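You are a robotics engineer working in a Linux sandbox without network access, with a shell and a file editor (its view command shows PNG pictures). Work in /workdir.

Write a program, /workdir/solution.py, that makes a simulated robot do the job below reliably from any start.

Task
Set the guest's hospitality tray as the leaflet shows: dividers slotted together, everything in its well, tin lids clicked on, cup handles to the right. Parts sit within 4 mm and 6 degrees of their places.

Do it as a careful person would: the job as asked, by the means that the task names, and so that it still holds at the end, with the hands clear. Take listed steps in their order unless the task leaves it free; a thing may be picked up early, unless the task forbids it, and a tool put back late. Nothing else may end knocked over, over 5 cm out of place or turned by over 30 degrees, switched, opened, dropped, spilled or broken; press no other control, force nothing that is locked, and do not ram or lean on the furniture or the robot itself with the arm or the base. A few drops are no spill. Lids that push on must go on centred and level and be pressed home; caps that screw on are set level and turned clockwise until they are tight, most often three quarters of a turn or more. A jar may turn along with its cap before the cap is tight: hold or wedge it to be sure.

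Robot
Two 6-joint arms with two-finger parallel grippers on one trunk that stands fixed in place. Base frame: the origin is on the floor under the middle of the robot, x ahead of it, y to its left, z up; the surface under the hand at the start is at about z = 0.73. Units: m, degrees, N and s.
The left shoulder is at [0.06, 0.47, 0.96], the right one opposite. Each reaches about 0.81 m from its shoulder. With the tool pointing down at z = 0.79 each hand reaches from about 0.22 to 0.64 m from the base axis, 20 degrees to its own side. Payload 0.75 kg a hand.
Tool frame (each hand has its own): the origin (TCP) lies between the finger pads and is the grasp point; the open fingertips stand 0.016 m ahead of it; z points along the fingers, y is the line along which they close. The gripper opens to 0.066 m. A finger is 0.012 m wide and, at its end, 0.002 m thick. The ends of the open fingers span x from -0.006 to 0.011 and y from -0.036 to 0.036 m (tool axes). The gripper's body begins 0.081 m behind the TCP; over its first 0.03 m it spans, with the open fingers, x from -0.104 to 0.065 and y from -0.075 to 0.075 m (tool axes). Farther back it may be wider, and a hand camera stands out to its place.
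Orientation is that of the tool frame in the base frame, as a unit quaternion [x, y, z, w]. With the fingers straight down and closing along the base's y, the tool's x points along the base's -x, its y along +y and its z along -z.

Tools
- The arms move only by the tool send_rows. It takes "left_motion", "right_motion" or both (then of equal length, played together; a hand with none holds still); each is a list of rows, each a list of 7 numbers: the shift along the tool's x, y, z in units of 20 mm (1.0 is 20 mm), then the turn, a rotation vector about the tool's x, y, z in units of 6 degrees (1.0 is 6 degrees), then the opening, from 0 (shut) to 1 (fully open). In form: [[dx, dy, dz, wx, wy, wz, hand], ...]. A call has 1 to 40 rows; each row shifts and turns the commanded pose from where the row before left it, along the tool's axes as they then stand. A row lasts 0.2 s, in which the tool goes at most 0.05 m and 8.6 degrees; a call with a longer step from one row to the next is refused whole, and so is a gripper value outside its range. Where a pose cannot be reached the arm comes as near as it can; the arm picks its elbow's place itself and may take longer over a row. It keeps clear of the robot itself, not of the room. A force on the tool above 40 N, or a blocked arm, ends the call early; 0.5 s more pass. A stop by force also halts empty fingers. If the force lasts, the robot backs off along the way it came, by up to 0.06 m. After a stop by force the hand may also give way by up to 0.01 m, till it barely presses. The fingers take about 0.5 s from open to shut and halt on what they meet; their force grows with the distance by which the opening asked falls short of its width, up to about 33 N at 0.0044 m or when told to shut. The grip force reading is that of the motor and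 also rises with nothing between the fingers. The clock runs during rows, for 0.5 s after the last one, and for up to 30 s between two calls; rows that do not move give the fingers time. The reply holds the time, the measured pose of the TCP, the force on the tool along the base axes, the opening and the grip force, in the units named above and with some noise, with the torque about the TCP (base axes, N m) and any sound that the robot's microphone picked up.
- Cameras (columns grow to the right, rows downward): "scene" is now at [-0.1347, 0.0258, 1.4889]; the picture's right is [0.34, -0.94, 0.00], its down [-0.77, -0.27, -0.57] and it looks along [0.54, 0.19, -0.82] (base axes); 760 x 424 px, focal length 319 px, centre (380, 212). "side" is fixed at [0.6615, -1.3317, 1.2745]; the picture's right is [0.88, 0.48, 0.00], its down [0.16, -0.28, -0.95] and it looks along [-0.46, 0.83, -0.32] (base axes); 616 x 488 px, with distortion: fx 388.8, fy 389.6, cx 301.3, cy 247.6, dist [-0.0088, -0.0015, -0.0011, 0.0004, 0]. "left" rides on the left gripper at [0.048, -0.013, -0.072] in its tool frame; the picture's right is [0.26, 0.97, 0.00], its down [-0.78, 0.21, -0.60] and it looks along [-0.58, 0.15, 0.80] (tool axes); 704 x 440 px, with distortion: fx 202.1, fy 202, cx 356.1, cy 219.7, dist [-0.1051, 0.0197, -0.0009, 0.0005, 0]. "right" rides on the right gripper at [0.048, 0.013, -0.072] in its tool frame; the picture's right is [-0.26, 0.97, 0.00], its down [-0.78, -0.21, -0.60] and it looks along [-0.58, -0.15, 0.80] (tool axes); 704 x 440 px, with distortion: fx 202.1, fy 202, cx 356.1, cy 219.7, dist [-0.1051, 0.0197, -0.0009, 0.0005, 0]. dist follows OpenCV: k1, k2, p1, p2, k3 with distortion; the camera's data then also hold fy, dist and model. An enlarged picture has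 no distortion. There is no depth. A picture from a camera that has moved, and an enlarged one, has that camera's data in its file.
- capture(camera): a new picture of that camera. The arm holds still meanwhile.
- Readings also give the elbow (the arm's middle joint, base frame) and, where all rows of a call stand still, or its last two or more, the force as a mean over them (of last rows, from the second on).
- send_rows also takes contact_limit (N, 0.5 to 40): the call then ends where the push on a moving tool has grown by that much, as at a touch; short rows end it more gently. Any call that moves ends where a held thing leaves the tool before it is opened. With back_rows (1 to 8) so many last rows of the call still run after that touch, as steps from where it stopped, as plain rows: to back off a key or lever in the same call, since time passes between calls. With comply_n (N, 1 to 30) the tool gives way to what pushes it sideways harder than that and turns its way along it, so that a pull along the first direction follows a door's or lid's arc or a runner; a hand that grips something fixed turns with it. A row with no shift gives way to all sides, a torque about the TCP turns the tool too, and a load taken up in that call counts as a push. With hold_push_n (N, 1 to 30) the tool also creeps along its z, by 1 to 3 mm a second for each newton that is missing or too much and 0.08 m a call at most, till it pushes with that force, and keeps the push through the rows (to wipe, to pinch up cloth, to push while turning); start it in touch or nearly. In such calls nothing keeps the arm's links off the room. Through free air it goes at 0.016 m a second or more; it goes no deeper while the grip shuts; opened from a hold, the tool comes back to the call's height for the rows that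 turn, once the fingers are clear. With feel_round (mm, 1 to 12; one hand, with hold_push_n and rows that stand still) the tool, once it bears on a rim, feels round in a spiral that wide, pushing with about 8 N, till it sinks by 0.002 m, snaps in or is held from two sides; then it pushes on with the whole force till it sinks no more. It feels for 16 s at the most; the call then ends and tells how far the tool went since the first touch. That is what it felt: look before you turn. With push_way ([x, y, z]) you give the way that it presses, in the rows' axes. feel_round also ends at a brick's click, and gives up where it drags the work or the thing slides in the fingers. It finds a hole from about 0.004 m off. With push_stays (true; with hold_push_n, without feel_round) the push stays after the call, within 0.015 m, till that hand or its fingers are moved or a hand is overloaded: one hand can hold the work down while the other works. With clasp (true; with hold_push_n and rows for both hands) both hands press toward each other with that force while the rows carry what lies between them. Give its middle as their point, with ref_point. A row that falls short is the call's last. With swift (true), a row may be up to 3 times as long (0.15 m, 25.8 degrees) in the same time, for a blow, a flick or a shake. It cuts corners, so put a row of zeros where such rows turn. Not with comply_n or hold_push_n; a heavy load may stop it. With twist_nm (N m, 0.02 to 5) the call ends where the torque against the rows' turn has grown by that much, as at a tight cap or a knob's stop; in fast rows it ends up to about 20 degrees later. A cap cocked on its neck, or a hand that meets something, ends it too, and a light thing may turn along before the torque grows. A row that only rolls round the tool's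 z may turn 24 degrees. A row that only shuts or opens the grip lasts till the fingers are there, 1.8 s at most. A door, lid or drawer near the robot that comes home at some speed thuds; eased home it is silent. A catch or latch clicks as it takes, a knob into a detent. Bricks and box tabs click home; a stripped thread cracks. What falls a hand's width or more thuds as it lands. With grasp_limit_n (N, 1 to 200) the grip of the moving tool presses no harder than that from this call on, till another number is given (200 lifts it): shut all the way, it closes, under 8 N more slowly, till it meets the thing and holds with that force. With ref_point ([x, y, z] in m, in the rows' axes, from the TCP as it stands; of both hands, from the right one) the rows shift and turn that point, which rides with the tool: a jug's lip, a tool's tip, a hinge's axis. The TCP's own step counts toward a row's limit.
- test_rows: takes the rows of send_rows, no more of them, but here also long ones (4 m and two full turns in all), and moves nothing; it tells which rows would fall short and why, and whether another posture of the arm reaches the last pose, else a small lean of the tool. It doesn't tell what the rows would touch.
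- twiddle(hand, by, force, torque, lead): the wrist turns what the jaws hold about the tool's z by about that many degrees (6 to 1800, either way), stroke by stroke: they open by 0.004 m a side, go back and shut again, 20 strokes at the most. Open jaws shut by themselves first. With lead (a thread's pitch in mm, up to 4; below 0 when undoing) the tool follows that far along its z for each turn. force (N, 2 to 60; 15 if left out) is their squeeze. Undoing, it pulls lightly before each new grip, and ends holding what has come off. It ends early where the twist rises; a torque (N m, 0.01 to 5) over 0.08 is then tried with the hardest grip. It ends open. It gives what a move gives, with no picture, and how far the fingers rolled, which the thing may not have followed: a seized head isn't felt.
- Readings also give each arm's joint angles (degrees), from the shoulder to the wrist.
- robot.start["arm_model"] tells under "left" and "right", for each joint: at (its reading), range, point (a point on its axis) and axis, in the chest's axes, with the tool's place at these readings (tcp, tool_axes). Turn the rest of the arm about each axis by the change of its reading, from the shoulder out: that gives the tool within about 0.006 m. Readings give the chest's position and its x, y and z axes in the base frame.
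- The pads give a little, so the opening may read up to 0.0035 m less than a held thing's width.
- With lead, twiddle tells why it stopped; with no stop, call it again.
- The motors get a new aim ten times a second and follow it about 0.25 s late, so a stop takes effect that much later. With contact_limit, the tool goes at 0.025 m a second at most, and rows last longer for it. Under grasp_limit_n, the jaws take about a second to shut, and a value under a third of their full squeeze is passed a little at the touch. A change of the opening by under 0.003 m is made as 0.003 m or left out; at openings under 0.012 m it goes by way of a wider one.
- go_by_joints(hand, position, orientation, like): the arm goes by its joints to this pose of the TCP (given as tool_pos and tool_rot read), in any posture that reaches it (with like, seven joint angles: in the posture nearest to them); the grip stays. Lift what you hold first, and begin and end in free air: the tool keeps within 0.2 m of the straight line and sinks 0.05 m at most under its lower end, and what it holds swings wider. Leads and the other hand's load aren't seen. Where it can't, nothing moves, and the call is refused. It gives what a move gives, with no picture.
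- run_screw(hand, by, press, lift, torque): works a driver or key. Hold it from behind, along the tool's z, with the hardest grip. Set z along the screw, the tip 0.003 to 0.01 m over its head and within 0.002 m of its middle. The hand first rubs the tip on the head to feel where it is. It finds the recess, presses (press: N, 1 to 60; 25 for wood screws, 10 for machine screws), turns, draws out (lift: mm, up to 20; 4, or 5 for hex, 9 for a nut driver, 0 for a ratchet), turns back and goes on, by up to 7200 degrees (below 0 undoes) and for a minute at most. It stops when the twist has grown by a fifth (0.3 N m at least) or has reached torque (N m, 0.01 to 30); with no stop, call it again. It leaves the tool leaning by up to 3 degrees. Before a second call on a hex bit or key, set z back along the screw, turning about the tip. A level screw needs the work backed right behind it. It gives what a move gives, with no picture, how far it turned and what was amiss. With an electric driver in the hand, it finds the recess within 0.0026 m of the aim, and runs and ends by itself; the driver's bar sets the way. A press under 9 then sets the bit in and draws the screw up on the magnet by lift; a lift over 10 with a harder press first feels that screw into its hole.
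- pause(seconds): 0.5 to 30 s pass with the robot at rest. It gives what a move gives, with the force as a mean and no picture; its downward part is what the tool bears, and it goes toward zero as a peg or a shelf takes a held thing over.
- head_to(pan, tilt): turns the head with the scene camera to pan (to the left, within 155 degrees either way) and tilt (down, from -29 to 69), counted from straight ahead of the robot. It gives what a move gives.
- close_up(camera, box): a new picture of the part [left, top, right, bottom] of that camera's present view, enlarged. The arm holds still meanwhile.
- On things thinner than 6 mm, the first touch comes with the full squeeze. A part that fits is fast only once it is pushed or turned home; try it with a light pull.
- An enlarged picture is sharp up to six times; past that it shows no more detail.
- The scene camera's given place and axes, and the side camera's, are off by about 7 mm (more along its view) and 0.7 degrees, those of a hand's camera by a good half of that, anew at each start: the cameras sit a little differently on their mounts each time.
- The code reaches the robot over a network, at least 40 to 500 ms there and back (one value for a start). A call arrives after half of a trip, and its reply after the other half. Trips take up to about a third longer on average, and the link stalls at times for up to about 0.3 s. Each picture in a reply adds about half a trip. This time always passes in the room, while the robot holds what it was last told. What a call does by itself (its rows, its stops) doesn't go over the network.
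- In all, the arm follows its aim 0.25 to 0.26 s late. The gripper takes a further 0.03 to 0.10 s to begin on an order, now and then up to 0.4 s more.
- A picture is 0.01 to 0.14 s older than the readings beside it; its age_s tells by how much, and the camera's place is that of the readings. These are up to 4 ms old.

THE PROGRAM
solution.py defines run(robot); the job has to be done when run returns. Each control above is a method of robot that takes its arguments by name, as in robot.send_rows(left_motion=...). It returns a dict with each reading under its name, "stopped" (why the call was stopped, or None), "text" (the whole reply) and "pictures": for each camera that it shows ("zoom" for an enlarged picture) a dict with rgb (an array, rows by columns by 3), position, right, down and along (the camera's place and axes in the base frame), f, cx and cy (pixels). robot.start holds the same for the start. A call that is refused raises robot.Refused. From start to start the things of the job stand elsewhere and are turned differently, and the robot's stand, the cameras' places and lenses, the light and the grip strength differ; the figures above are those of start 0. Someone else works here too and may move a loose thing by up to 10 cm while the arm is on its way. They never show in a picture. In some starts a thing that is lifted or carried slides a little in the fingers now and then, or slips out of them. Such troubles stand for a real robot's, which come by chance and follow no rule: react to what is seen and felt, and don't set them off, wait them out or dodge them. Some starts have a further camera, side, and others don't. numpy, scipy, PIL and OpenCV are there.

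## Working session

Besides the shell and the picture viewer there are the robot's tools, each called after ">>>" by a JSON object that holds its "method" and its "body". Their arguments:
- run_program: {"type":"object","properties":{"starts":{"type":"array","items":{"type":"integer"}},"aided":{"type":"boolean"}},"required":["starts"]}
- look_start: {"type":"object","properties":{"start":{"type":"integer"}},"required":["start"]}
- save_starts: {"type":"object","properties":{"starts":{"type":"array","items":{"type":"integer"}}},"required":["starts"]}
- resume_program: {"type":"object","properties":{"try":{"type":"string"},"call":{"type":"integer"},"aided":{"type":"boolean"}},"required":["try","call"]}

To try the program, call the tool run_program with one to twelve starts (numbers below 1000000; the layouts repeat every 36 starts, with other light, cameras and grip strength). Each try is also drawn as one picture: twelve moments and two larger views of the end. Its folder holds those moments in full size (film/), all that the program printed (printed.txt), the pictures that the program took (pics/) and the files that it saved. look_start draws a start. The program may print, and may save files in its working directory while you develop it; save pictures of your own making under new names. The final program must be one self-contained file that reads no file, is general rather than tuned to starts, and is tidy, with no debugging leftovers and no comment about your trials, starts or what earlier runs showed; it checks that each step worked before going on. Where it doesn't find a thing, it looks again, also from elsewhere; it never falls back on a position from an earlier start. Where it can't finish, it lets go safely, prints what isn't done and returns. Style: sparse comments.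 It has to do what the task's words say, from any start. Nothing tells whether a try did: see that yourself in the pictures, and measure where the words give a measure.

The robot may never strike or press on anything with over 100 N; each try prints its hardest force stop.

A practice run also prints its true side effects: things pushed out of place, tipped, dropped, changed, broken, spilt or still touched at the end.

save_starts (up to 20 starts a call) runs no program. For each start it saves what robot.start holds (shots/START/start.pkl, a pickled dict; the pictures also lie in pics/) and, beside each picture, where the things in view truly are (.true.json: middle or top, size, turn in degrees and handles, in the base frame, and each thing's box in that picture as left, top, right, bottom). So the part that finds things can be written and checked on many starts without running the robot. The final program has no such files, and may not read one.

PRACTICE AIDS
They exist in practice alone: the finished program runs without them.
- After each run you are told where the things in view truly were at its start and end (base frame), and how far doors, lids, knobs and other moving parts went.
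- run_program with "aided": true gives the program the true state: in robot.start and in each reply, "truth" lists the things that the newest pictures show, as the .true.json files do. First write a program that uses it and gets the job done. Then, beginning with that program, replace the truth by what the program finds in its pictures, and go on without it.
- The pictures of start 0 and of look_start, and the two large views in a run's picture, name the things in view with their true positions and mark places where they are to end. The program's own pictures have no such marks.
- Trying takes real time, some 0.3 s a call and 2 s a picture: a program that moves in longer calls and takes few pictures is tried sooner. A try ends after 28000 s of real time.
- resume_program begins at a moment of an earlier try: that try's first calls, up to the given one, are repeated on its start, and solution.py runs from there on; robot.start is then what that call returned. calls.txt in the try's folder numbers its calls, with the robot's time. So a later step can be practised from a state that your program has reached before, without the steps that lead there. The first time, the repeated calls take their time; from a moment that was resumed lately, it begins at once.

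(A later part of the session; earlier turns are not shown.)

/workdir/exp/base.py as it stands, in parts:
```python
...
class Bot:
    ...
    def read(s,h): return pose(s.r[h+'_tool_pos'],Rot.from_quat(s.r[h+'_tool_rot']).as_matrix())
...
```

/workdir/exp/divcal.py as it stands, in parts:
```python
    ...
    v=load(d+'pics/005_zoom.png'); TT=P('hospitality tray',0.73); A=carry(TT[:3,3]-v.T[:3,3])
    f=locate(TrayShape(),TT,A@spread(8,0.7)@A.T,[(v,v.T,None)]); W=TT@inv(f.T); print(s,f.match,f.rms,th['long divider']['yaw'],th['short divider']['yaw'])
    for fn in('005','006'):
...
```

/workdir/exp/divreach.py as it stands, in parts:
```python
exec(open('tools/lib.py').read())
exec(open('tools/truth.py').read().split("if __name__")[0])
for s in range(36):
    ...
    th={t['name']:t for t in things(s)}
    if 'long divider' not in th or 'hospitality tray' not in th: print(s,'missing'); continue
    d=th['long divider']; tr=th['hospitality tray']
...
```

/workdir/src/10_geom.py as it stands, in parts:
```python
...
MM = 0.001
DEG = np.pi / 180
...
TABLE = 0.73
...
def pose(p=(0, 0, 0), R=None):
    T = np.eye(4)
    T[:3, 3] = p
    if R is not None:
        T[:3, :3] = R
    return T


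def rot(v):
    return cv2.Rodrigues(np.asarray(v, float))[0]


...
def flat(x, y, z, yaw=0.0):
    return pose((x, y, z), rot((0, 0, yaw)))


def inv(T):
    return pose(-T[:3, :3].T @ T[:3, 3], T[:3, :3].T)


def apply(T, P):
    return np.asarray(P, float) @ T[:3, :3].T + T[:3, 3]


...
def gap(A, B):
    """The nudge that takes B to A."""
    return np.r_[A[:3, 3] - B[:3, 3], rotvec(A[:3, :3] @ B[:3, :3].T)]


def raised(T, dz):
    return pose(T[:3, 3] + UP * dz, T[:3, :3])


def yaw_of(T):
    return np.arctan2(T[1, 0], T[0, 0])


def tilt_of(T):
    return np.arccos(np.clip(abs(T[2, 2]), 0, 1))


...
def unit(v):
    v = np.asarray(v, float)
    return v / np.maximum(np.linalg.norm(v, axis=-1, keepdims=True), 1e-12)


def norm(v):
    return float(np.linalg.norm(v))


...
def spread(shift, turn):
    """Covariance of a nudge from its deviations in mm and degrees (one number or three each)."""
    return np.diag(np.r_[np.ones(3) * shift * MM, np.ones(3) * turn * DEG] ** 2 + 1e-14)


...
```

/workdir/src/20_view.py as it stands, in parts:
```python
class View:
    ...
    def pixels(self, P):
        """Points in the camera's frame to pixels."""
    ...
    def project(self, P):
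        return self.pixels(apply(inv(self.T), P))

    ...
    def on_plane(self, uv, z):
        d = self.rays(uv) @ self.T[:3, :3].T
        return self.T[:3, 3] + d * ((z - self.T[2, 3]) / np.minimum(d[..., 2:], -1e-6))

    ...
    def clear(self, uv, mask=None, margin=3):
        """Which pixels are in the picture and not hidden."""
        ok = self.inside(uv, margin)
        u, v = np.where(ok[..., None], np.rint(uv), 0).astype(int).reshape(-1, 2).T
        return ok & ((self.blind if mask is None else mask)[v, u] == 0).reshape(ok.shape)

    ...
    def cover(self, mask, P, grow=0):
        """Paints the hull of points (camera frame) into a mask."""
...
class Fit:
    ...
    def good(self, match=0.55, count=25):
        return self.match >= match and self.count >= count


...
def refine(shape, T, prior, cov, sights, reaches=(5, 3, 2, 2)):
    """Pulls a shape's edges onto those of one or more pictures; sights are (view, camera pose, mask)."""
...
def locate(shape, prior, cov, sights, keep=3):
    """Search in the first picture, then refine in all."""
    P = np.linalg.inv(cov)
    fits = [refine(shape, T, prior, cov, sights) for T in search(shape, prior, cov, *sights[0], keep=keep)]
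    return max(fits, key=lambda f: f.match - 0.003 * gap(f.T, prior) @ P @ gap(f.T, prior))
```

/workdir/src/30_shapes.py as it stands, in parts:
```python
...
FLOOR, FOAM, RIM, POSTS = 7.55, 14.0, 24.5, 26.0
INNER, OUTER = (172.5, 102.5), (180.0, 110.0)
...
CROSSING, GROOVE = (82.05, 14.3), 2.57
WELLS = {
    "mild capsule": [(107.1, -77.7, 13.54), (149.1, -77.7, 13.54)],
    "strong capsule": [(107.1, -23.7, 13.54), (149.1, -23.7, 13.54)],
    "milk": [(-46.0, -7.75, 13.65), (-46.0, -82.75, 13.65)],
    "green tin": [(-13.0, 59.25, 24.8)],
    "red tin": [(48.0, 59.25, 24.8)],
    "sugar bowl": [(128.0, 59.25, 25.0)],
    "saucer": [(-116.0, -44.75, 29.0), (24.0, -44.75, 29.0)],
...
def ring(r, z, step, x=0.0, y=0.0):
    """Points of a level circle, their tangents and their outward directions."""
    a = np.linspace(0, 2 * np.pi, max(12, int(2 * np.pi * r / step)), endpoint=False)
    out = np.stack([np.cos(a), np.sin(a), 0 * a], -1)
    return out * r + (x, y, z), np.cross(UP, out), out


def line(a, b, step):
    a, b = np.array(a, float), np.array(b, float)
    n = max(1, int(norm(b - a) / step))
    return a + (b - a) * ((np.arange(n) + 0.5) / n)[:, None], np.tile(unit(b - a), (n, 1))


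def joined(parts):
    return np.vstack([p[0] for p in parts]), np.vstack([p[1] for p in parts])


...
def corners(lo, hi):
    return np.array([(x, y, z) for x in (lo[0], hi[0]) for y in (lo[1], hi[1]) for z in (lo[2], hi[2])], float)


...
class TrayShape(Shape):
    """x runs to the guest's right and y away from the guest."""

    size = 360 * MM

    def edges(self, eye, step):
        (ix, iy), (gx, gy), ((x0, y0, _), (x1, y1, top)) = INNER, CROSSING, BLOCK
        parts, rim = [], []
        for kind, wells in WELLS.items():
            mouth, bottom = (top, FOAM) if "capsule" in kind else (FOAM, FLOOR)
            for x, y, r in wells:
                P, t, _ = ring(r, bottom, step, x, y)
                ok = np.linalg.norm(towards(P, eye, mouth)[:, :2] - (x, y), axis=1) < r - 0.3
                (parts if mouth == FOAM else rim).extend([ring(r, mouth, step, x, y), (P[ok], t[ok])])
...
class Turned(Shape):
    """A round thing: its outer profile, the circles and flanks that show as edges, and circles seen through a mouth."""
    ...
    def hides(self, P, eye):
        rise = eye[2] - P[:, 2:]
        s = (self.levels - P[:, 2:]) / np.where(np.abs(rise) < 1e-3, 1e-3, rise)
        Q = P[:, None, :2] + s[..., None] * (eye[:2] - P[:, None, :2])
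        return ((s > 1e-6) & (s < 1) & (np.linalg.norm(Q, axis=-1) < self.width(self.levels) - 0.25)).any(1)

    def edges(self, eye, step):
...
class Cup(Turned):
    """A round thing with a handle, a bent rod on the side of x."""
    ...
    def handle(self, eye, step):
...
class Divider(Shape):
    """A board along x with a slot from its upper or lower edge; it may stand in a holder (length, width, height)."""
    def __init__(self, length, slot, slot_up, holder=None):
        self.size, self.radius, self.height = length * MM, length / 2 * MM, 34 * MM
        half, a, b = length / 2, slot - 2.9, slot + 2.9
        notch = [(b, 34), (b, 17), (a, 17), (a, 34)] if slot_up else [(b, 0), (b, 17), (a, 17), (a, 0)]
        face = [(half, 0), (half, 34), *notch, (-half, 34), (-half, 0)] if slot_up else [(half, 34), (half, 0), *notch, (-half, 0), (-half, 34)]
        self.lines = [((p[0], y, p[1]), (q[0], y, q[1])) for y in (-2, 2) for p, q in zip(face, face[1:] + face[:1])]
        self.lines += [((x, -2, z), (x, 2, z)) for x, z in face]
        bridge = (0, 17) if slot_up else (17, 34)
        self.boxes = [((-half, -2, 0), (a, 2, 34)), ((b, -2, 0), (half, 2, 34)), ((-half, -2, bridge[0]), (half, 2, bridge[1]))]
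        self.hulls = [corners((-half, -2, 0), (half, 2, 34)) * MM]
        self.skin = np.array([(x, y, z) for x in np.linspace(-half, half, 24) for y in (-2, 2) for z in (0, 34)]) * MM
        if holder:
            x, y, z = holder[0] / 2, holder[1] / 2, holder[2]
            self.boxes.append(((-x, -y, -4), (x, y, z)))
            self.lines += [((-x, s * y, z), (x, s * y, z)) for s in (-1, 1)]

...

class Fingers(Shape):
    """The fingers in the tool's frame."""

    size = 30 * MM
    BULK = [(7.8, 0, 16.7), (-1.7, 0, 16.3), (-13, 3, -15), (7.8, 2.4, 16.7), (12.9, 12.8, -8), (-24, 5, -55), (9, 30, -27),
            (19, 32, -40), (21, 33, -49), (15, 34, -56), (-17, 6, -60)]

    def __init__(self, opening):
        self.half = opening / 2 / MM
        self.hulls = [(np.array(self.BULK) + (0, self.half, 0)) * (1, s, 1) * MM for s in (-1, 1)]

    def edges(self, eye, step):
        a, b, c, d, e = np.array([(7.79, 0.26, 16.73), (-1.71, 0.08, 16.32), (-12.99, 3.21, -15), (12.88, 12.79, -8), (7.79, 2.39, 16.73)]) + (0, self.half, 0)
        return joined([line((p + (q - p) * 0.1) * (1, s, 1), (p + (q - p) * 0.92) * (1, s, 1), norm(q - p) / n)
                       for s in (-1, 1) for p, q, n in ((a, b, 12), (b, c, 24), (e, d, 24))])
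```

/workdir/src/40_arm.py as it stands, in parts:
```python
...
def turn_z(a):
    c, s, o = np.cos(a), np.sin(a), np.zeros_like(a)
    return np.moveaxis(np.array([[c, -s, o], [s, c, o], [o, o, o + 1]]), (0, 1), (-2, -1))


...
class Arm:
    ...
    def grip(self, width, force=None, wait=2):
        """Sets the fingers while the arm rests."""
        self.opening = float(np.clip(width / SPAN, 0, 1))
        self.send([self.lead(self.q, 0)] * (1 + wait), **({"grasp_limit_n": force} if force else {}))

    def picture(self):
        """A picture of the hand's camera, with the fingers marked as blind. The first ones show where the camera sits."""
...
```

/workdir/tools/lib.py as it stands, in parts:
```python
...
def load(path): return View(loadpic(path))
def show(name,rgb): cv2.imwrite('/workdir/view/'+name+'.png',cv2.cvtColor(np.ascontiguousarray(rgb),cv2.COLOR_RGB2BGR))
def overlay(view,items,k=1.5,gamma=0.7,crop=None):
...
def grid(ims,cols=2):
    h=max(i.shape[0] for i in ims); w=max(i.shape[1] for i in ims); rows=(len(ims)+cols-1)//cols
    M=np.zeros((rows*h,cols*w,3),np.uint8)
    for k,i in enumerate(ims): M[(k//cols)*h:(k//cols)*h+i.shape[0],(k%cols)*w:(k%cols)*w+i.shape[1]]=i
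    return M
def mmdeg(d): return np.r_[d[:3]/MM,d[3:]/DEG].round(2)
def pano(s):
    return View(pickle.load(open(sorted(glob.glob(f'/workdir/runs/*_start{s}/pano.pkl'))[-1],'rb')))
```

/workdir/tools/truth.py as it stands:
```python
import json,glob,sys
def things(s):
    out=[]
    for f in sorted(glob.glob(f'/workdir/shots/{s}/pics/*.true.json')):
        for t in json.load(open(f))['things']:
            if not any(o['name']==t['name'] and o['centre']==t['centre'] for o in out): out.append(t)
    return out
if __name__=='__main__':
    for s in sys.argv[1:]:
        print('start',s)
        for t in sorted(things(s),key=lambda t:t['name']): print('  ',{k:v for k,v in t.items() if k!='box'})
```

View /workdir/view/a.png

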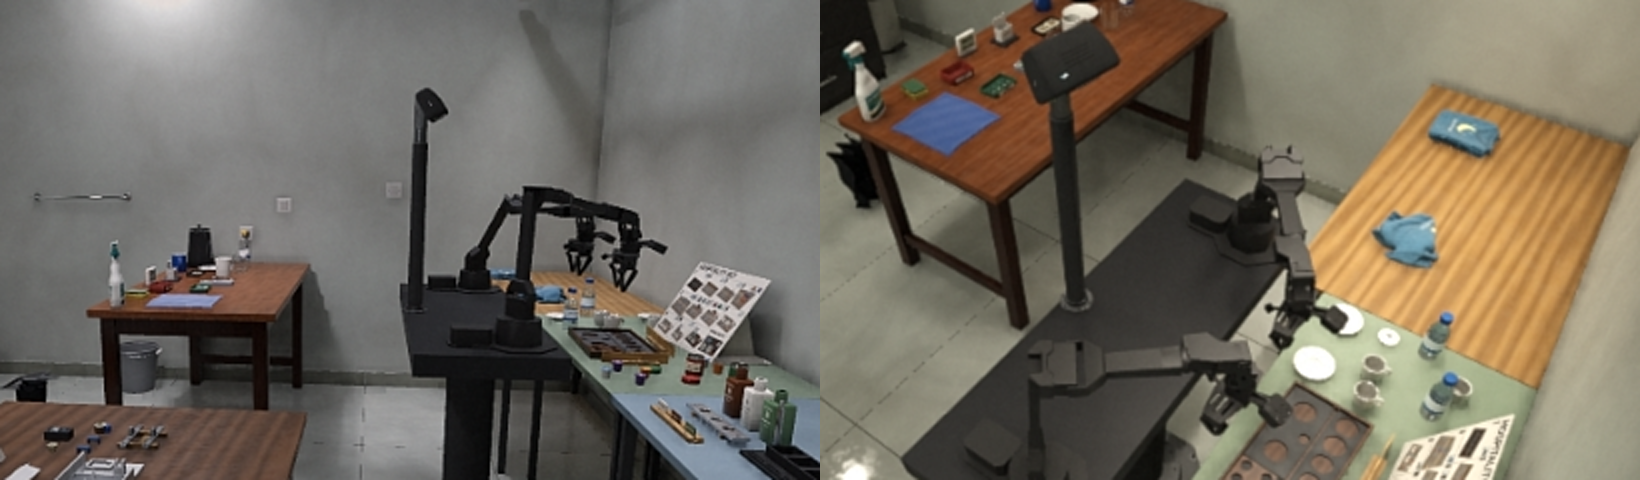

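```bash
cd /workdir; cat > /tmp/leaf.py <<'E'
exec(open('tools/lib.py').read())
for s in (0,3,7,23):
    f=sorted(glob.glob(f'runs/011_start{s}/pics/*_scene.png'))[-1]
    v=load(f); g=v.rgb.astype(float); mn=g.min(-1)
    tr=v.project(np.array([0.75,0,0.85])).astype(int)
    box=mn[tr[1]-25:tr[1]+25,tr[0]-25:tr[0]+25]; th=np.percentile(box,85)*0.86
    m=(mn>th).astype(np.uint8); m=cv2.morphologyEx(m,cv2.MORPH_CLOSE,np.ones((3,3),np.uint8))
    cs,_=cv2.findContours(m,cv2.RETR_EXTERNAL,cv2.CHAIN_APPROX_NONE)
    c=[c for c in cs if cv2.pointPolygonTest(cv2.convexHull(c),(float(tr[0]),float(tr[1])),False)>0]
    c=max(c,key=cv2.contourArea); q=cv2.approxPolyDP(cv2.convexHull(c),6,True)[:,0].astype(float)
    print(s,q.tolist())
    if len(q)==4:
        q=q[np.argsort(q[:,1])]; b=v.on_plane(q[2:],0.73); W=norm(b[0]-b[1])
        for z in np.arange(0.85,1.1,0.002):
            t=v.on_plane(q[:2],z)
            if norm(t[0]-t[1])<W: break
        d=t.mean(0)-b.mean(0); print('W',W,'bottom',b.mean(0),'up',d,'len',norm(d),'lean',np.degrees(np.arctan2(d[0],d[2])))
E
python /tmp/leaf.py
```

```text
0 [[291.0, 69.0], [429.0, 72.0], [419.0, 174.0], [299.0, 164.0]]
W 0.41051339452504576 bottom [0.6498 0.0717 0.73  ] up [ 0.1334 -0.0133  0.274 ] len 0.30503761298051146 lean 25.959812664882556
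3 [[285.0, 62.0], [416.0, 66.0], [410.0, 155.0], [292.0, 155.0]]
W 0.42322914913542675 bottom [0.7271 0.1039 0.73  ] up [ 0.1407 -0.0072  0.26  ] len 0.2957228937430317 lean 28.422389590474875
7 [[446.0, 68.0], [440.0, 157.0], [329.0, 161.0], [320.0, 72.0]]
W 0.4173516946497298 bottom [ 0.7221 -0.0184  0.73  ] up [0.1273 0.007  0.274 ] len 0.30221031198823123 lean 24.92013583950843
23 [[456.0, 80.0], [449.0, 168.0], [335.0, 169.0], [329.0, 81.0]]
W 0.41178289691937925 bottom [ 0.6688 -0.0455  0.73  ] up [0.1395 0.003  0.256 ] len 0.2915605791725377 lean 28.588219757367124
```

```bash
cd /workdir; cat > src/35_kinds.py <<'E'


class Kind:
    """A sort of part: its shape, a ring (radius, height) that shows its colour, and its grip (height, width, force)."""

    def __init__(self, name, shape, ring=None, colour=None, grip=None, loose=1.0):
        self.name, self.shape, self.ring, self.colour, self.loose = name, shape, ring, colour, loose * MM
        self.round = type(shape) is Turned
        if grip:
            self.grip_height, self.grip_width, self.grip_force = grip[0] * MM, grip[1] * MM, grip[2]


def portion(foot, waist, flange, top, height):
    rings = [(r, height) for r in (top, 11.25, 9.87, 4.46)]
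    return Turned([(foot, 0), (waist, flange - 0.01), (15.95, flange), (15.95, height)], [(foot, 0), (15.95, flange), *rings], [(1, flange - 2)])


CAPSULE, MILK = portion(11, 13.06, 26.5, 15.9, 28.2), portion(12.3, 13.73, 23.8, 15.35, 25.8)
TIN = Turned([(23.9, 0), (23.9, 49.7), (22.35, 49.71), (22.35, 59.6)], [(23.9, 0, 0.5, -0.5), (22.35, 49.72), (22.35, 59.6, 2, 2)], [(1, 48), (52, 57)])
LID = Turned([(24.1, 0), (24.1, 14.5)], [(24.1, 0), (24.1, 14.5, 0.75, 0.75)], [(1, 13)])
BOWL = Turned([(23.9, 0), (24.3, 7), (26.2, 15), (27.1, 27), (28, 45.5)], [(23.9, 0), (24.9, 45.5), (28, 45.5)], [(1, 44)])
BOWL_LID = Turned([(23, 0), (23, 6.29), (28.07, 6.3), (28.07, 9), (6.5, 13), (7.4, 28)], [(7.4, 28, 2, 2), (28.07, 6.3), (28.07, 9, 0.7, 0.7)], [(15, 25)])
SAUCER = Turned([(28, 0), (28, 7), (53.4, 17.5), (53.4, 19.2)], [(53.4, 19.2, 0.5, 0.5)], [], [(22.4, 11.2, 53.4, 19.2), (20.9, 7.2, 22.4, 11.2)])
CUP = Cup([(19.5, 0), (20.55, 5), (24.76, 11), (26.83, 20), (29, 35), (29.5, 55.9)], [(19.5, 0), (26.3, 55.9), (29.5, 55.9)], [(6, 54)])
BOTTLE = Turned([(27.1, 0), (27.1, 95), (21, 115), (13, 128), (13, 138.99), (15.4, 139), (15.4, 152)],
                [(27.1, 0, 2, -2), (27.1, 34), (27.1, 43), (27.1, 76), (15.4, 139), (15.4, 152, 1, 1)], [(5, 128), (140, 151)])
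WHITE, BLUE, WOOD = (0.0, 0.02), (-0.42, -0.58), (0.25, 0.47)
KINDS = {kind.name: kind for kind in [
    Kind("tray", TrayShape()),
    Kind("long divider", Divider(342, CROSSING[0], True), grip=(27, 4, 40), loose=0.55),
    Kind("short divider", Divider(202, CROSSING[1], False), grip=(27, 4, 40), loose=0.55),
    Kind("mild capsule", CAPSULE, (13.6, 28.2), (0.45, 0.62), (25, 32, 14), 2.0),
    Kind("strong capsule", CAPSULE, (13.6, 28.2), (0.35, -0.5), (25, 32, 14), 2.0),
    Kind("milk", MILK, (13.3, 25.8), BLUE, (23, 32, 14), 1.3),
    Kind("green tin", TIN, (23.9, 44), (-0.45, -0.05), (42, 48, 25), 0.9),
    Kind("red tin", TIN, (23.9, 44), (0.6, 0.35), (42, 48, 25), 0.9),
    Kind("sugar bowl", BOWL, (26.4, 45.5), WHITE, (38, 56, 25), 1.1),
    Kind("green lid", LID, (15, 14.5), (-0.55, -0.05), (11.5, 48, 20), 0.8),
    Kind("red lid", LID, (15, 14.5), (0.72, 0.35), (11.5, 48, 20), 0.8),
    Kind("sugar lid", BOWL_LID, (22, 10.2), WHITE, (23, 15, 25), 1.8),
    Kind("saucer", SAUCER, (42, 19.2), WHITE, (0, 33, 30), 1.0),
    Kind("cup", CUP, (28, 55.9), WHITE, (46, 59, 25), 2.0),
    Kind("bottle", BOTTLE, (9, 152), BLUE, (147, 31, 40), 0.7)]}
HOLDERS = {"long divider": (220, 35, 10), "short divider": (130, 35, 10)}
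LEAFLET, LEAFLET_LEAN = (420 * MM, 297 * MM), 25 * DEG


class Thing:
    """A part as far as it is known; `seat` is its place on the tray once it is there."""

    def __init__(self, kind, T, cov, shape=None):
        self.kind, self.T, self.cov, self.shape = kind, T, cov, shape or kind.shape
        self.seat = None

    @property
    def middle(self):
        return apply(self.T, (0, 0, self.shape.height / 2))
E
cat > src/50_find.py <<'E'

AREA = np.array([(0.2, -0.66), (0.84, 0.72)])


def tint(rgb):
    """Colour without brightness: red against green, and both against blue."""
    rgb = np.asarray(rgb, np.float32)
    r, g, b = np.moveaxis(rgb, -1, 0)
    return np.stack([r - g, (r + g) / 2 - b], -1) / (rgb.max(-1)[..., None] + 10)


class Overhead:
    """A picture redrawn as from above; it is true for what lies at height z."""

    def __init__(self, view, z, cell, area=AREA):
        self.origin, self.cell = area[0], cell
        X, Y = np.meshgrid(*(np.arange(a, b, cell) for a, b in area.T), indexing="ij")
        P = apply(inv(view.T), np.stack([X, Y, 0 * X + z], -1))
        uv = view.pixels(P)
        self.seen = view.clear(uv) & (P[..., 2] > 0.02)
        blur = max(0.3, 0.35 * cell * view.f[0] / (view.T[2, 3] - z) * 0.7)
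        self.rgb = cv2.remap(cv2.GaussianBlur(view.rgb, (0, 0), blur), uv.astype(np.float32), None, cv2.INTER_LINEAR, borderMode=cv2.BORDER_REPLICATE)

    def grain(self):
        """The edges' directions, as two layers: the cosine and the sine of twice their angle."""
        x = np.sqrt(self.rgb.astype(np.float32) + 6) * 16
        x = cv2.GaussianBlur(cv2.transform(x, np.array([[0.33, 0.4, 0.27], [0.9, -0.9, 0], [0.4, 0.4, -0.8]], np.float32)), (0, 0), 0.7)
        gx, gy = (cv2.Scharr(x, cv2.CV_32F, *d, scale=1 / 32) for d in ((0, 1), (1, 0)))
        xx, xy, yy = ((a * b).sum(-1) for a, b in ((gx, gx), (gx, gy), (gy, gy)))
        scale = self.seen / (xx + yy + 12)
        return [((yy - xx) * scale).astype(np.float32), (-2 * xy * scale).astype(np.float32)]

    def response(self, layer, P, weights):
        n = int(np.abs(P[:, :2]).max() / self.cell) + 2
        kernel = np.zeros((2 * n + 1,) * 2, np.float32)
        np.add.at(kernel, tuple(np.rint(P[:, :2] / self.cell).astype(int).T + n), weights)
        return cv2.filter2D(layer, -1, kernel, borderType=cv2.BORDER_CONSTANT)

    def edge_response(self, grain, P, t):
        a = 2 * np.arctan2(t[:, 1], t[:, 0])
        return self.response(grain[0], P, np.cos(a) / len(a)) + self.response(grain[1], P, np.sin(a) / len(a))

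    def peaks(self, score, yaws, count, apart, least):
        """The best places (x, y, yaw) of score(yaw), a map like this one."""
        best, way = np.full(self.seen.shape, -9, np.float32), np.zeros(self.seen.shape)
        for yaw in yaws:
            s = score(yaw)
            way[s > best] = yaw
            best = np.maximum(best, s)
        found = []
        while len(found) < count and best.max() > least:
            i, j = np.unravel_index(best.argmax(), best.shape)
            found.append((*(self.origin + np.array([i, j]) * self.cell), way[i, j]))
            cv2.circle(best, (int(j), int(i)), int(apart / self.cell), -9, -1)
        return found


def patch(x0, x1, y0, y1, weight):
    """Rows of x, y and weight that fill a rectangle given in mm."""
    P = np.array([(x, y) for x in np.arange(x0, x1, 1.9) for y in np.arange(y0, y1, 1.9)]) * MM
    return np.c_[P, np.full(len(P), weight / len(P))]


def stencil_peaks(top, layer, stencil, yaws, count):
    layer = (layer * top.seen).astype(np.float32)
    return top.peaks(lambda yaw: top.response(layer, stencil[:, :2] @ turn_z(yaw)[:2, :2].T, stencil[:, 2]), yaws, count, 0.03, 0.2)


def masked(view, C, shape, T, others, margin=0.012):
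    """A sight of the part of a picture around a shape, with what the other things hide of it blanked out."""
    seen = apply(inv(C) @ T, shape.skin)
    far = max(np.median(seen[:, 2]), 0.05)
    part = view.part(seen[seen[:, 2] > min(0.01, seen[:, 2].max() - 1e-6)], 10 + margin * view.f[0] / far)
    mask = part.blind.copy()
    for other_shape, other in others:
        for hull in other_shape.hulls:
            P = apply(inv(C) @ other, hull)
            part.cover(mask, P, 1.5 + 0.0012 * view.f[0] / max(np.median(P[:, 2]), 0.05))
    return part, C, mask


def in_front(things, thing, eye):
    """The things that may hide this one from the eye."""
    def far(t):
        return norm(t.middle[:2] - eye[:2])

    def before(t):
        if thing.kind.name == "tray" or t.kind.name == "tray":
            return t.kind.name != "tray"
        for a, b, sign in ((t, thing, 1), (thing, t, -1)):
            if isinstance(a.shape, Divider) and not isinstance(b.shape, Divider):
                return sign * np.prod(apply(inv(a.T), [eye, b.middle])[:, 1]) < 0
        if norm(t.middle[:2] - thing.middle[:2]) < 0.015:
            return t.middle[2] > thing.middle[2]
        return far(t) < far(thing) or isinstance(t.shape, Divider)

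    return [(t.shape, t.T) for t in things if t is not thing and before(t)]


def colour_error(thing, view, C, mask):
    """How far the colour that a thing shows is from that of its kind."""
    eye = apply(inv(thing.T), C[:3, 3]) / MM
    P = ring(*thing.kind.ring, 2.0)[0]
    uv = view.pixels(apply(inv(C) @ thing.T, P[~thing.shape.hides(P, eye)] * MM))
    u, v = np.rint(uv[view.clear(uv, mask)]).astype(int).T
    if len(u) < 4:
        return 1.0
    rgb = view.rgb[v, u]
    dull = thing.kind.colour == WHITE and np.median(rgb) < 0.9 * np.median(view.rgb)
    return float(np.percentile(np.linalg.norm(tint(rgb) - thing.kind.colour, axis=1), 40)) + dull


def face_handle(cup, view, C, mask):
    """Turns a cup to where the picture shows its handle."""
    def support(yaw):
        T = inv(C) @ cup.T @ flat(0, 0, 0, yaw)
        P, t = cup.shape.handle(inv(T)[:3, 3] / MM, 1.5)
        uv, ahead = (view.pixels(apply(T, Q * MM)) for Q in (P, P + 0.1 * t))
        ok = view.clear(uv, mask)
        if not ok.any():
            return 0.0
        offset, weight = view.edges(uv[ok], unit(ahead - uv)[ok, ::-1] * (-1, 1), 2)
        return (weight * np.exp(-offset ** 2 / 2)).sum() / (ok.sum() + 12)

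    cup.T = cup.T @ flat(0, 0, 0, max(np.arange(0, 360, 2) * DEG, key=support))


def find_tray(view, things):
    """The tray's best fit anywhere in a picture."""
    top = Overhead(view, TABLE + RIM * MM, 3 * MM)
    grain = [cv2.GaussianBlur(layer, (0, 0), 1.0) for layer in top.grain()]
    rim = [(x * (OUTER[0] - 3), y * (OUTER[1] - 3), 0) for x, y in ((-1, -1), (1, -1), (1, 1), (-1, 1))]
    P, t = joined([line(rim[i - 1], rim[i], 2) for i in range(4)])
    shape, fits = KINDS["tray"].shape, []
    for x, y, yaw in top.peaks(lambda a: top.edge_response(grain, P @ turn_z(a).T * MM, t @ turn_z(a).T), np.arange(0, 180, 2) * DEG, 4, 0.025, 0.1):
        sight = masked(view, view.T, shape, flat(x, y, TABLE, yaw), [], 0.03)
        for T in (flat(x, y, TABLE, yaw), flat(x, y, TABLE, yaw + np.pi)):
            mask = masked(view, view.T, shape, T, [(t.shape, T @ t.seat) for t in things if t.seat is not None], 0.03)[2]
            fits.append(locate(shape, T, spread(np.array([7, 7, 8]), np.array([0.7, 0.7, 1.5])), [(sight[0], view.T, mask if mask.shape == sight[2].shape else None)]))
        if any(fit.good(0.7) for fit in fits):
            break
    return max(fits, key=lambda fit: fit.match, default=None)


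def find_leaflet(view):
    """The frame at the middle of the leaflet's lower edge, with x pointing behind it."""
    top = Overhead(view, TABLE, 4 * MM, AREA + ((0, 0), (0.2, 0)))
    light = cv2.dilate(top.rgb.min(-1), np.ones((2, 2), np.uint8)) / np.percentile(top.rgb.min(-1)[top.seen], 97)
    half = LEAFLET[0] / 2 / MM
    stencil = np.vstack([patch(1, 14, -half, half, 1), patch(-14, -1, -half, half, -1)] +
                        [patch(0, 70, s * (half + d) - 7, s * (half + d) + 7, w) for s in (-1, 1) for d, w in ((-7, 0.3), (14, -0.3))])
    found = stencil_peaks(top, np.minimum(light, 1), stencil, np.arange(-30, 31, 1.5) * DEG, 1)
    return flat(*found[0][:2], TABLE, found[0][2]) if found else None


def find_divider(kind, view, things):
    """A divider that stands in its holder; which way round it stands is only a guess."""
    top = Overhead(view, TABLE + 0.034, 2 * MM)
    wood = np.exp(-(np.linalg.norm(tint(top.rgb) - WOOD, axis=-1) / 0.17) ** 4)
    half = kind.shape.radius / MM
    stencil = np.vstack([patch(-half, half, -2, 2, 1)] + [patch(-half, half, s * 48 - 4, s * 48 + 4, -0.4) for s in (-1, 1)] +
                        [patch(s * (half + d) - 10, s * (half + d) + 10, -3, 3, w) for s in (-1, 1) for d, w in ((-10, 0.2), (14, -0.4))])
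    shape, best = Divider(2 * half, kind.shape.slot, kind.shape.slot_up, HOLDERS[kind.name]), None
    for x, y, yaw in stencil_peaks(top, wood, stencil, np.arange(-45, 135, 2) * DEG, 3):
        for turn in (0, np.pi):
            thing = Thing(kind, flat(x, y, TABLE + 0.004, yaw + turn), spread(np.array([6, 6, 0.7]), np.array([0.3, 0.3, 1.5])), shape)
            fit = locate(shape, thing.T, thing.cov, [masked(view, view.T, shape, thing.T, in_front(things, thing, view.T[:3, 3]), 0.025)])
            if fit.good(0.4, 80) and (best is None or fit.match > best[0]):
                best = fit.match, Thing(kind, fit.T, spread(np.array([2, 2, 1]), np.array([1, 0.3, 0.5])), shape)
    return best and best[1]


def find_round(view, wanted, things, area=AREA, least=0.6):
    """Finds the wanted kinds of round things where they stand upright on the table, beside the things already known."""
    wanted, things, found, trials = list(wanted), list(things), [], []
    eye, cov = view.T[:3, 3], spread(np.array([2.5, 2.5, 0.7]), np.array([0.3, 0.3, 1]))
    for shape in dict.fromkeys(kind.shape for kind in wanted):
        r, z = shape.circles[-1][:2]
        top = Overhead(view, TABLE + z * MM, 1.3 * MM, area)
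        P, t = joined([ring(c[0], 0, 1.0)[:2] for c in shape.circles if c[1] == z and c[0] > 9])
        grain = [cv2.GaussianBlur(layer, (0, 0), 0.6) for layer in top.grain()]
        for x, y, _ in top.peaks(lambda yaw: top.edge_response(grain, P * MM, t), [0], 14, 0.012, 0.15):
            trials += [Thing(kind, flat(x, y, TABLE), cov) for kind in dict.fromkeys(wanted) if kind.shape is shape]

    def rated(trial):
        sight = masked(view, view.T, trial.shape, trial.T, in_front(things, trial, eye))
        error = colour_error(trial, *sight)
        if error > 0.5:
            return 0.0
        body = BODIES.get(trial.shape, trial.shape)
        fit = refine(body, trial.T, trial.T, cov, [sight], (4, 3, 2))
        trial.T, trial.sight = fit.T, sight
        trial.count = fit.count
        return fit.match * min(1, fit.count / 30) - 1.5 * max(0, colour_error(trial, *sight) - 0.2)

    def free(trial):
        return not any(overlap(trial, other) for other in things)

    for _ in range(2):
        scores = [(rated(trial), i) for i, trial in enumerate(trials) if trial.kind in wanted and free(trial)]
        for score, i in sorted(scores, reverse=True):
            trial = trials[i]
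            if score > least and trial.kind in wanted and free(trial) and (not found or rated(trial) > least):
                if trial.shape is CUP:
                    face_handle(trial, *trial.sight)
                trial.score = score
                trial.cov, trial.sight = spread(np.array([1.5, 1.5, 0.7]), np.array([0.3, 0.3, 8])), None
                wanted.remove(trial.kind)
                things.append(trial)
                found.append(trial)
    return found


def overlap(thing, other):
    """Whether a round thing would stand where another thing is."""
    x, y, _ = np.abs(apply(inv(other.T), thing.middle)) / MM
    r = thing.shape.radius / MM - 3
    if other.kind.name == "tray":
        return x < OUTER[0] + r and y < OUTER[1] + r
    if isinstance(other.shape, Divider):
        return x < other.shape.radius / MM + r and y < r
    return np.hypot(x, y) < other.shape.radius / MM + r
E
python - <<'E'
s=open('/workdir/src/35_kinds.py').read()
s=s.replace('''CUP = Cup([(19.5, 0), (20.55, 5), (24.76, 11), (26.83, 20), (29, 35), (29.5, 55.9)], [(19.5, 0), (26.3, 55.9), (29.5, 55.9)], [(6, 54)])
''','''CUP_LINES = [(19.5, 0), (20.55, 5), (24.76, 11), (26.83, 20), (29, 35), (29.5, 55.9)], [(19.5, 0), (26.3, 55.9), (29.5, 55.9)], [(6, 54)]
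CUP = Cup(*CUP_LINES)
BODIES = {CUP: Turned(*CUP_LINES)}
''')
open('/workdir/src/35_kinds.py','w').write(s)
s=open('/workdir/src/30_shapes.py').read()
s=s.replace('''    size = 360 * MM

''','''    size, height = 360 * MM, POSTS * MM
    skin = np.array([(x, y, z) for x in np.linspace(-180, 180, 19) for y in np.linspace(-110, 110, 12) for z in (0, POSTS)]) * MM
    hulls = []

''')
s=s.replace('''        self.size, self.radius, self.height = length * MM, length / 2 * MM, 34 * MM
''','''        self.size, self.radius, self.height = length * MM, length / 2 * MM, 34 * MM
        self.slot, self.slot_up = slot, slot_up
''')
open('/workdir/src/30_shapes.py','w').write(s)
E
cat > exp/tfind.py <<'E'
exec(open('tools/lib.py').read())
exec(open('tools/truth.py').read().split("if __name__")[0].replace('def things','def truth'))
import time
NAMES={'mild coffee capsule':'mild capsule','strong coffee capsule':'strong capsule','milk portion':'milk','green tea tin':'green tin','breakfast tea tin':'red tin','sugar bowl lid':'sugar lid','coffee cup':'cup','hospitality tray':'tray'}
WANT=['mild capsule']*2+['strong capsule']*2+['milk']*2+['green tin','red tin','sugar bowl','green lid','red lid','sugar lid']+['saucer','cup','bottle']*2
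ims=[]
for s in map(int,sys.argv[1:]):
    v=pano(s); t0=time.time()
    fit=find_tray(v,[]); print('start',s,'tray',fit.match,fit.count,fit.rms,mmdeg(gap(fit.T,flat(*fit.T[:2,3],0.73,yaw_of(fit.T)))),time.time()-t0)
    R=flat(0,0,0,yaw_of(fit.T))[:3,:3]@fit.T[:3,:3].T
    fix=pose(v.T[:3,3],R)@pose(-v.T[:3,3]); fix=raised(fix,TABLE-(fix@fit.T)[2,3]); v.T=fix@v.T
    th=[Thing(KINDS['tray'],fix@fit.T,None)]
    L=find_leaflet(v); print('leaf',L[:2,3],yaw_of(L)/DEG,time.time()-t0)
    th+=find_round(v,[KINDS[n] for n in WANT],th); print(time.time()-t0)
    for n in('long divider','short divider'):
        d=find_divider(KINDS[n],v,th)
        if d: th.append(d)
    print(time.time()-t0,len(th))
    tr=truth(s%36)
    for t in th:
        c=[o for o in tr if NAMES.get(o['name'],o['name'])==t.kind.name]
        o=min(c,key=lambda o:norm(o['centre'][:2]-t.T[:2,3])) if c else None
        e=colour_error(t,v,v.T,None) if t.kind.ring else 0
        print('  %-15s %.2f n%3d col %.2f'%(t.kind.name,getattr(t,'score',0),getattr(t,'count',0),e),t.T[:3,3].round(3),round(yaw_of(t.T)/DEG),o and (((t.T[:2,3]-o['centre'][:2])*1000).round(),o['yaw']))
    im=overlay(v,[(t.shape,t.T,v.T,None) for t in th],k=1)
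    for p in v.project(apply(L,[(0,-.21,0),(0,.21,0)])): cv2.circle(im,tuple(p.astype(int)),5,(255,0,255),-1)
    ims.append(im[:,450:2250])
show('a',grid(ims,1))
E
python exp/tfind.py 3
```

```text
start 3 tray 0.9805220101285548 2517 0.264668500408168 [ 0.    0.    3.1   0.07 -0.1  -0.  ] 0.7905707359313965
leaf [ 0.312 -0.452] 0.0 0.9258215427398682
2.2778093814849854
4.192402362823486 21
  tray            0.00 n  0 col 0.00 [0.493 0.068 0.73 ] -88 (array([11.,  2.]), -88.0)
  saucer          0.99 n231 col 0.06 [0.417 0.37  0.73 ] 0 (array([9., 1.]), -94.0)
  red lid         0.98 n101 col 0.05 [ 0.434 -0.351  0.73 ] 0 None
  saucer          0.98 n210 col 0.05 [0.439 0.535 0.73 ] 0 (array([8., 1.]), 107.0)
  milk            0.95 n154 col 0.15 [ 0.349 -0.352  0.73 ] 0 (array([12.,  2.]), 0.0)
  green lid       0.94 n100 col 0.24 [ 0.552 -0.279  0.73 ] 0 None
  mild capsule    0.93 n148 col 0.04 [ 0.474 -0.221  0.73 ] 0 (array([11.,  2.]), 94.0)
  strong capsule  0.93 n132 col 0.14 [ 0.604 -0.404  0.73 ] 0 (array([12.,  2.]), -34.0)
  mild capsule    0.93 n157 col 0.04 [ 0.372 -0.238  0.73 ] 0 (array([12.,  2.]), 51.0)
  strong capsule  0.92 n160 col 0.13 [ 0.339 -0.073  0.73 ] 0 (array([11.,  2.]), -155.0)
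  cup             0.90 n173 col 0.05 [0.523 0.3   0.73 ] 8 (array([-1.,  1.]), 7.0)
  sugar bowl      0.89 n144 col 0.05 [0.736 0.493 0.73 ] 0 (array([10.,  3.]), -117.0)
  cup             0.88 n163 col 0.05 [0.528 0.408 0.73 ] -12 (array([  4., 109.]), 7.0)
  red tin         0.87 n126 col 0.04 [ 0.643 -0.165  0.73 ] 0 (array([13.,  3.]), -104.0)
  milk            0.87 n119 col 0.18 [ 0.672 -0.38   0.73 ] 0 (array([13.,  2.]), -153.0)
  bottle          0.85 n229 col 0.14 [0.642 0.366 0.73 ] 0 None
  green tin       0.78 n118 col 0.25 [ 0.667 -0.295  0.73 ] 0 (array([12.,  3.]), -114.0)
  sugar lid       0.75 n 85 col 0.06 [0.615 0.501 0.73 ] 0 (array([10.,  2.]), -160.0)
  bottle          0.64 n148 col 0.15 [0.736 0.363 0.73 ] 0 None
  long divider    0.00 n  0 col 0.00 [0.65  0.073 0.734] -89 (array([10.,  3.]), -89.0)
  short divider   0.00 n  0 col 0.00 [ 0.458 -0.151  0.734] -178 (array([11.,  2.]), 2.0)
```

```bash
cd /workdir; python - <<'E'
s=open('src/50_find.py').read()
s=s.replace('''    light = cv2.dilate(top.rgb.min(-1), np.ones((2, 2), np.uint8)) / np.percentile(top.rgb.min(-1)[top.seen], 97)
''','''    light = cv2.morphologyEx(top.rgb.min(-1), cv2.MORPH_CLOSE, np.ones((3, 3), np.uint8))
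    ground, paper = np.percentile(light[top.seen], (50, 96))
''')
s=s.replace("stencil_peaks(top, np.minimum(light, 1), stencil","stencil_peaks(top, np.clip((light - ground) / max(paper - ground, 1), 0, 1), stencil")
open('src/50_find.py','w').write(s)
E
python exp/tfind.py 0 7 23 3 | awk '/^start|^leaf/ || /^[0-9]/ || $3<0.8 || /cup|divider/' | cut -c1-110; python - <<'E'
import cv2
im=cv2.imread('/workdir/view/a.png'); h=im.shape[0]//4; cv2.imwrite('/workdir/view/b.png',im[3*h:,100:1300])
E
```

```text
start 0 tray 0.9623447204968945 2479 0.2869284909003161 [ 0.    0.   -0.62  0.14 -0.25 -0.  ] 0.85028505325317
leaf [0.66  0.064] -1.5 0.9918994903564453
2.4525399208068848
4.58715558052063 20
  cup             0.88 n154 col 0.02 [0.563 0.512 0.73 ] 84 (array([ 17., 144.]), 7.0)
  cup             0.87 n161 col 0.02 [0.545 0.369 0.73 ] 8 (array([-1.,  1.]), 7.0)
  green tin       0.77 n125 col 0.23 [ 0.49  -0.342  0.73 ] 0 (array([9., 3.]), 2.0)
  sugar lid       0.72 n 95 col 0.02 [0.477 0.487 0.73 ] 0 (array([10.,  3.]), -96.0)
  long divider    0.00 n  0 col 0.00 [0.558 0.075 0.734] -90 (array([9., 3.]), -90.0)
start 7 tray 0.9809338521400778 2521 0.27435607556569686 [ 0.    0.    4.96  0.18 -0.62 -0.  ] 0.8543922901153
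leaf [ 0.704 -0.028] 3.0 0.9975378513336182
2.4313578605651855
4.517462968826294 21
  cup             0.90 n175 col 0.02 [0.541 0.205 0.73 ] 10 (array([-3., -6.]), 9.0)
  cup             0.86 n166 col 0.02 [0.53  0.292 0.73 ] -14 (array([-14.,  81.]), 9.0)
  red tin         0.78 n110 col 0.04 [ 0.605 -0.362  0.73 ] 0 (array([ 5., -5.]), -62.0)
  sugar lid       0.76 n 91 col 0.02 [0.62  0.389 0.73 ] 0 (array([ 9., -5.]), -92.0)
  long divider    0.00 n  0 col 0.00 [ 0.634 -0.015  0.734] -97 (array([ 6., -4.]), -96.0)
  short divider   0.00 n  0 col 0.00 [ 0.467 -0.261  0.734] 0 (array([ 4., -4.]), 0.0)
start 23 tray 0.9774757281553398 2517 0.28836630197514507 [  0.     0.   -11.75   0.32   0.44   0.  ] 0.946807
leaf [0.944 0.   ] -6.0 1.0834062099456787
2.541861057281494
4.59386134147644 21
  cup             0.89 n171 col 0.06 [0.538 0.209 0.73 ] 6 (array([-11.,  -0.]), 4.0)
  cup             0.88 n167 col 0.06 [0.522 0.3   0.73 ] 18 (array([-27.,  91.]), 4.0)
  green tin       0.76 n122 col 0.27 [ 0.635 -0.443  0.73 ] 0 (array([ 0., -0.]), 152.0)
  red tin         0.74 n106 col 0.07 [ 0.578 -0.338  0.73 ] 0 (array([-0., -0.]), 61.0)
  sugar lid       0.71 n 90 col 0.07 [0.517 0.448 0.73 ] 0 (array([1., 1.]), 49.0)
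  long divider    0.00 n  0 col 0.00 [ 0.638 -0.026  0.734] -91 (array([-1.,  1.]), -91.0)
  short divider   0.00 n  0 col 0.00 [ 0.462 -0.256  0.734] 0 (array([-1.,  1.]), 0.0)
start 3 tray 0.9805220101285548 2517 0.264668500408168 [ 0.    0.    3.1   0.07 -0.1  -0.  ] 0.847434282302856
leaf [0.712 0.108] -3.0 0.9941778182983398
2.4741127490997314
4.463848829269409 21
  cup             0.90 n173 col 0.05 [0.523 0.3   0.73 ] 8 (array([-1.,  1.]), 7.0)
  cup             0.88 n163 col 0.05 [0.528 0.408 0.73 ] -12 (array([  4., 109.]), 7.0)
  green tin       0.78 n118 col 0.25 [ 0.667 -0.295  0.73 ] 0 (array([12.,  3.]), -114.0)
  sugar lid       0.75 n 85 col 0.06 [0.615 0.501 0.73 ] 0 (array([10.,  2.]), -160.0)
  long divider    0.00 n  0 col 0.00 [0.65  0.073 0.734] -89 (array([10.,  3.]), -89.0)
  short divider   0.00 n  0 col 0.00 [ 0.458 -0.151  0.734] -178 (array([11.,  2.]), 2.0)
```

View /workdir/view/b.png

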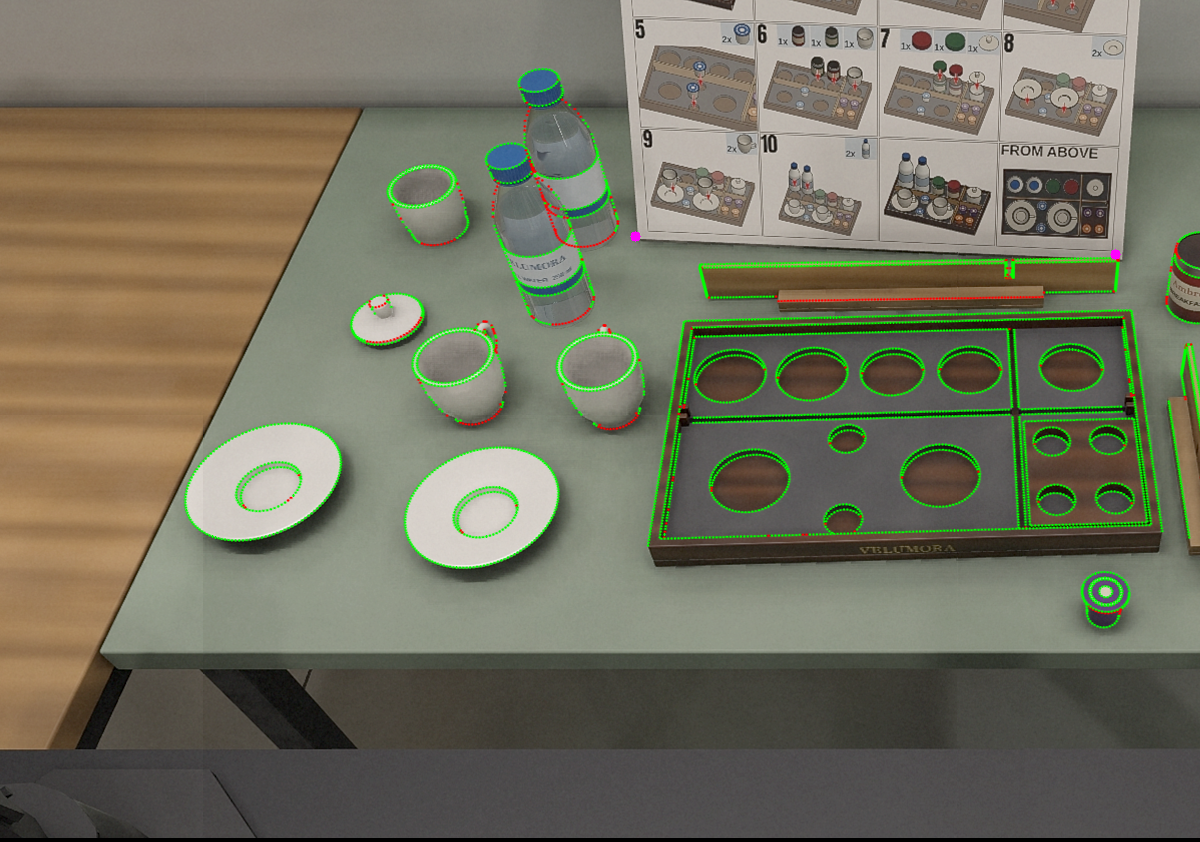

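```bash
cd /workdir; python - <<'E'
s=open('src/30_shapes.py').read()
s=s.replace('''class Fingers(Shape):''','''class Sheet(Shape):
    """The leaflet: it rises along z from the middle of its lower edge, and x points behind it."""

    size, height, half, lean = 420 * MM, 297 * MM, 210 * MM, 27 * DEG
    skin = corners((0, -half, 0), (0, half, height))

    def edges(self, eye, step):
        y, z = self.half / MM, self.height / MM
        return joined([line((0, -y, 0), (0, y, 0), step), line((0, -y, 0), (0, -y, z), step), line((0, y, 0), (0, y, z), step)])


class Fingers(Shape):''')
open('src/30_shapes.py','w').write(s)
s=open('src/35_kinds.py').read()
s=s.replace("LEAFLET, LEAFLET_LEAN = (420 * MM, 297 * MM), 25 * DEG\n","")
open('src/35_kinds.py','w').write(s)
s=open('src/50_find.py').read()
old=s[s.index("def find_leaflet"):s.index("def find_divider")]
new='''def find_leaflet(view):
    """The leaflet's pose, if the picture shows it."""
    top, sheet = Overhead(view, TABLE, 4 * MM, AREA + ((0, 0), (0.06, 0))), Sheet()
    light = cv2.morphologyEx(top.rgb.min(-1), cv2.MORPH_CLOSE, np.ones((3, 3), np.uint8))
    ground, paper = np.percentile(light[top.seen], (50, 96))
    half = sheet.half / MM
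    stencil = np.vstack([patch(1, 20, -half, half, 1), patch(-20, -1, -half, half, -1)] +
                        [patch(0, 70, s * (half + d) - 7, s * (half + d) + 7, w) for s in (-1, 1) for d, w in ((-7, 0.3), (14, -0.3))])
    fits = []
    for x, y, yaw in stencil_peaks(top, np.clip((light - ground) / max(paper - ground, 1), 0, 1), stencil, np.arange(-30, 31, 1.5) * DEG, 3):
        T = flat(x, y, TABLE, yaw) @ pose(R=rot((0, sheet.lean, 0)))
        fits.append(locate(sheet, T, spread(np.array([8, 8, 1]), np.array([0.2, 2, 1.5])), [masked(view, view.T, sheet, T, [], 0.03)]))
    best = max(fits, key=lambda fit: fit.match, default=None)
    return best.T if best and best.good(0.45) else None


'''
s=s.replace(old,new)
open('src/50_find.py','w').write(s)
E
cat > /tmp/a.py <<'E'
exec(open('tools/lib.py').read())
for s in (0,3,7,23):
    v=pano(s); L=find_leaflet(v); print(L[:3,3],yaw_of(L)/DEG,tilt_of(L)/DEG,refine(Sheet(),L,L,spread(1,1),[(v,v.T,None)]).match)
v=pano(0); top=Overhead(v,TABLE+.034,2*MM); t=tint(top.rgb)
wood=np.exp(-(np.linalg.norm(t-WOOD,axis=-1)/0.17)**4)
show('a',cv2.resize(np.vstack([top.rgb[::-1,::-1],(wood[::-1,::-1,None]*np.ones(3)*255).astype(np.uint8)]),None,fx=1.3,fy=1.3))
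i,j=((np.array([0.385,-0.097])-top.origin)/top.cell).astype(int); print(t[i+30,j-6:j+7].round(2).tolist())
E
python /tmp/a.py
```

```text
[0.6606 0.0652 0.7303] -2.6043315587502307 27.24174235738426 0.9177215189873418
[0.7124 0.1034 0.7303] -3.35482369192324 25.57032793229113 0.8338983050847457
[ 0.7183 -0.0177  0.7292] 3.958909832928928 29.427781516610157 0.9726962457337884
[ 0.6642 -0.0464  0.7291] 0.9862595361518098 33.066218343699525 0.7891373801916933
[[-0.09000000357627869, 0.09000000357627869], [-0.07999999821186066, 0.07999999821186066], [-0.07999999821186066, 0.07999999821186066], [-0.07000000029802322, 0.09000000357627869], [-0.07999999821186066, 0.09000000357627869], [-0.05999999865889549, 0.07999999821186066], [-0.07999999821186066, 0.07999999821186066], [-0.009999999776482582, 0.18000000715255737], [0.1899999976158142, 0.3499999940395355], [0.2199999988079071, 0.3799999952316284], [0.23999999463558197, 0.41999998688697815], [0.1599999964237213, 0.28999999165534973], [0.029999999329447746, 0.18000000715255737]]
```

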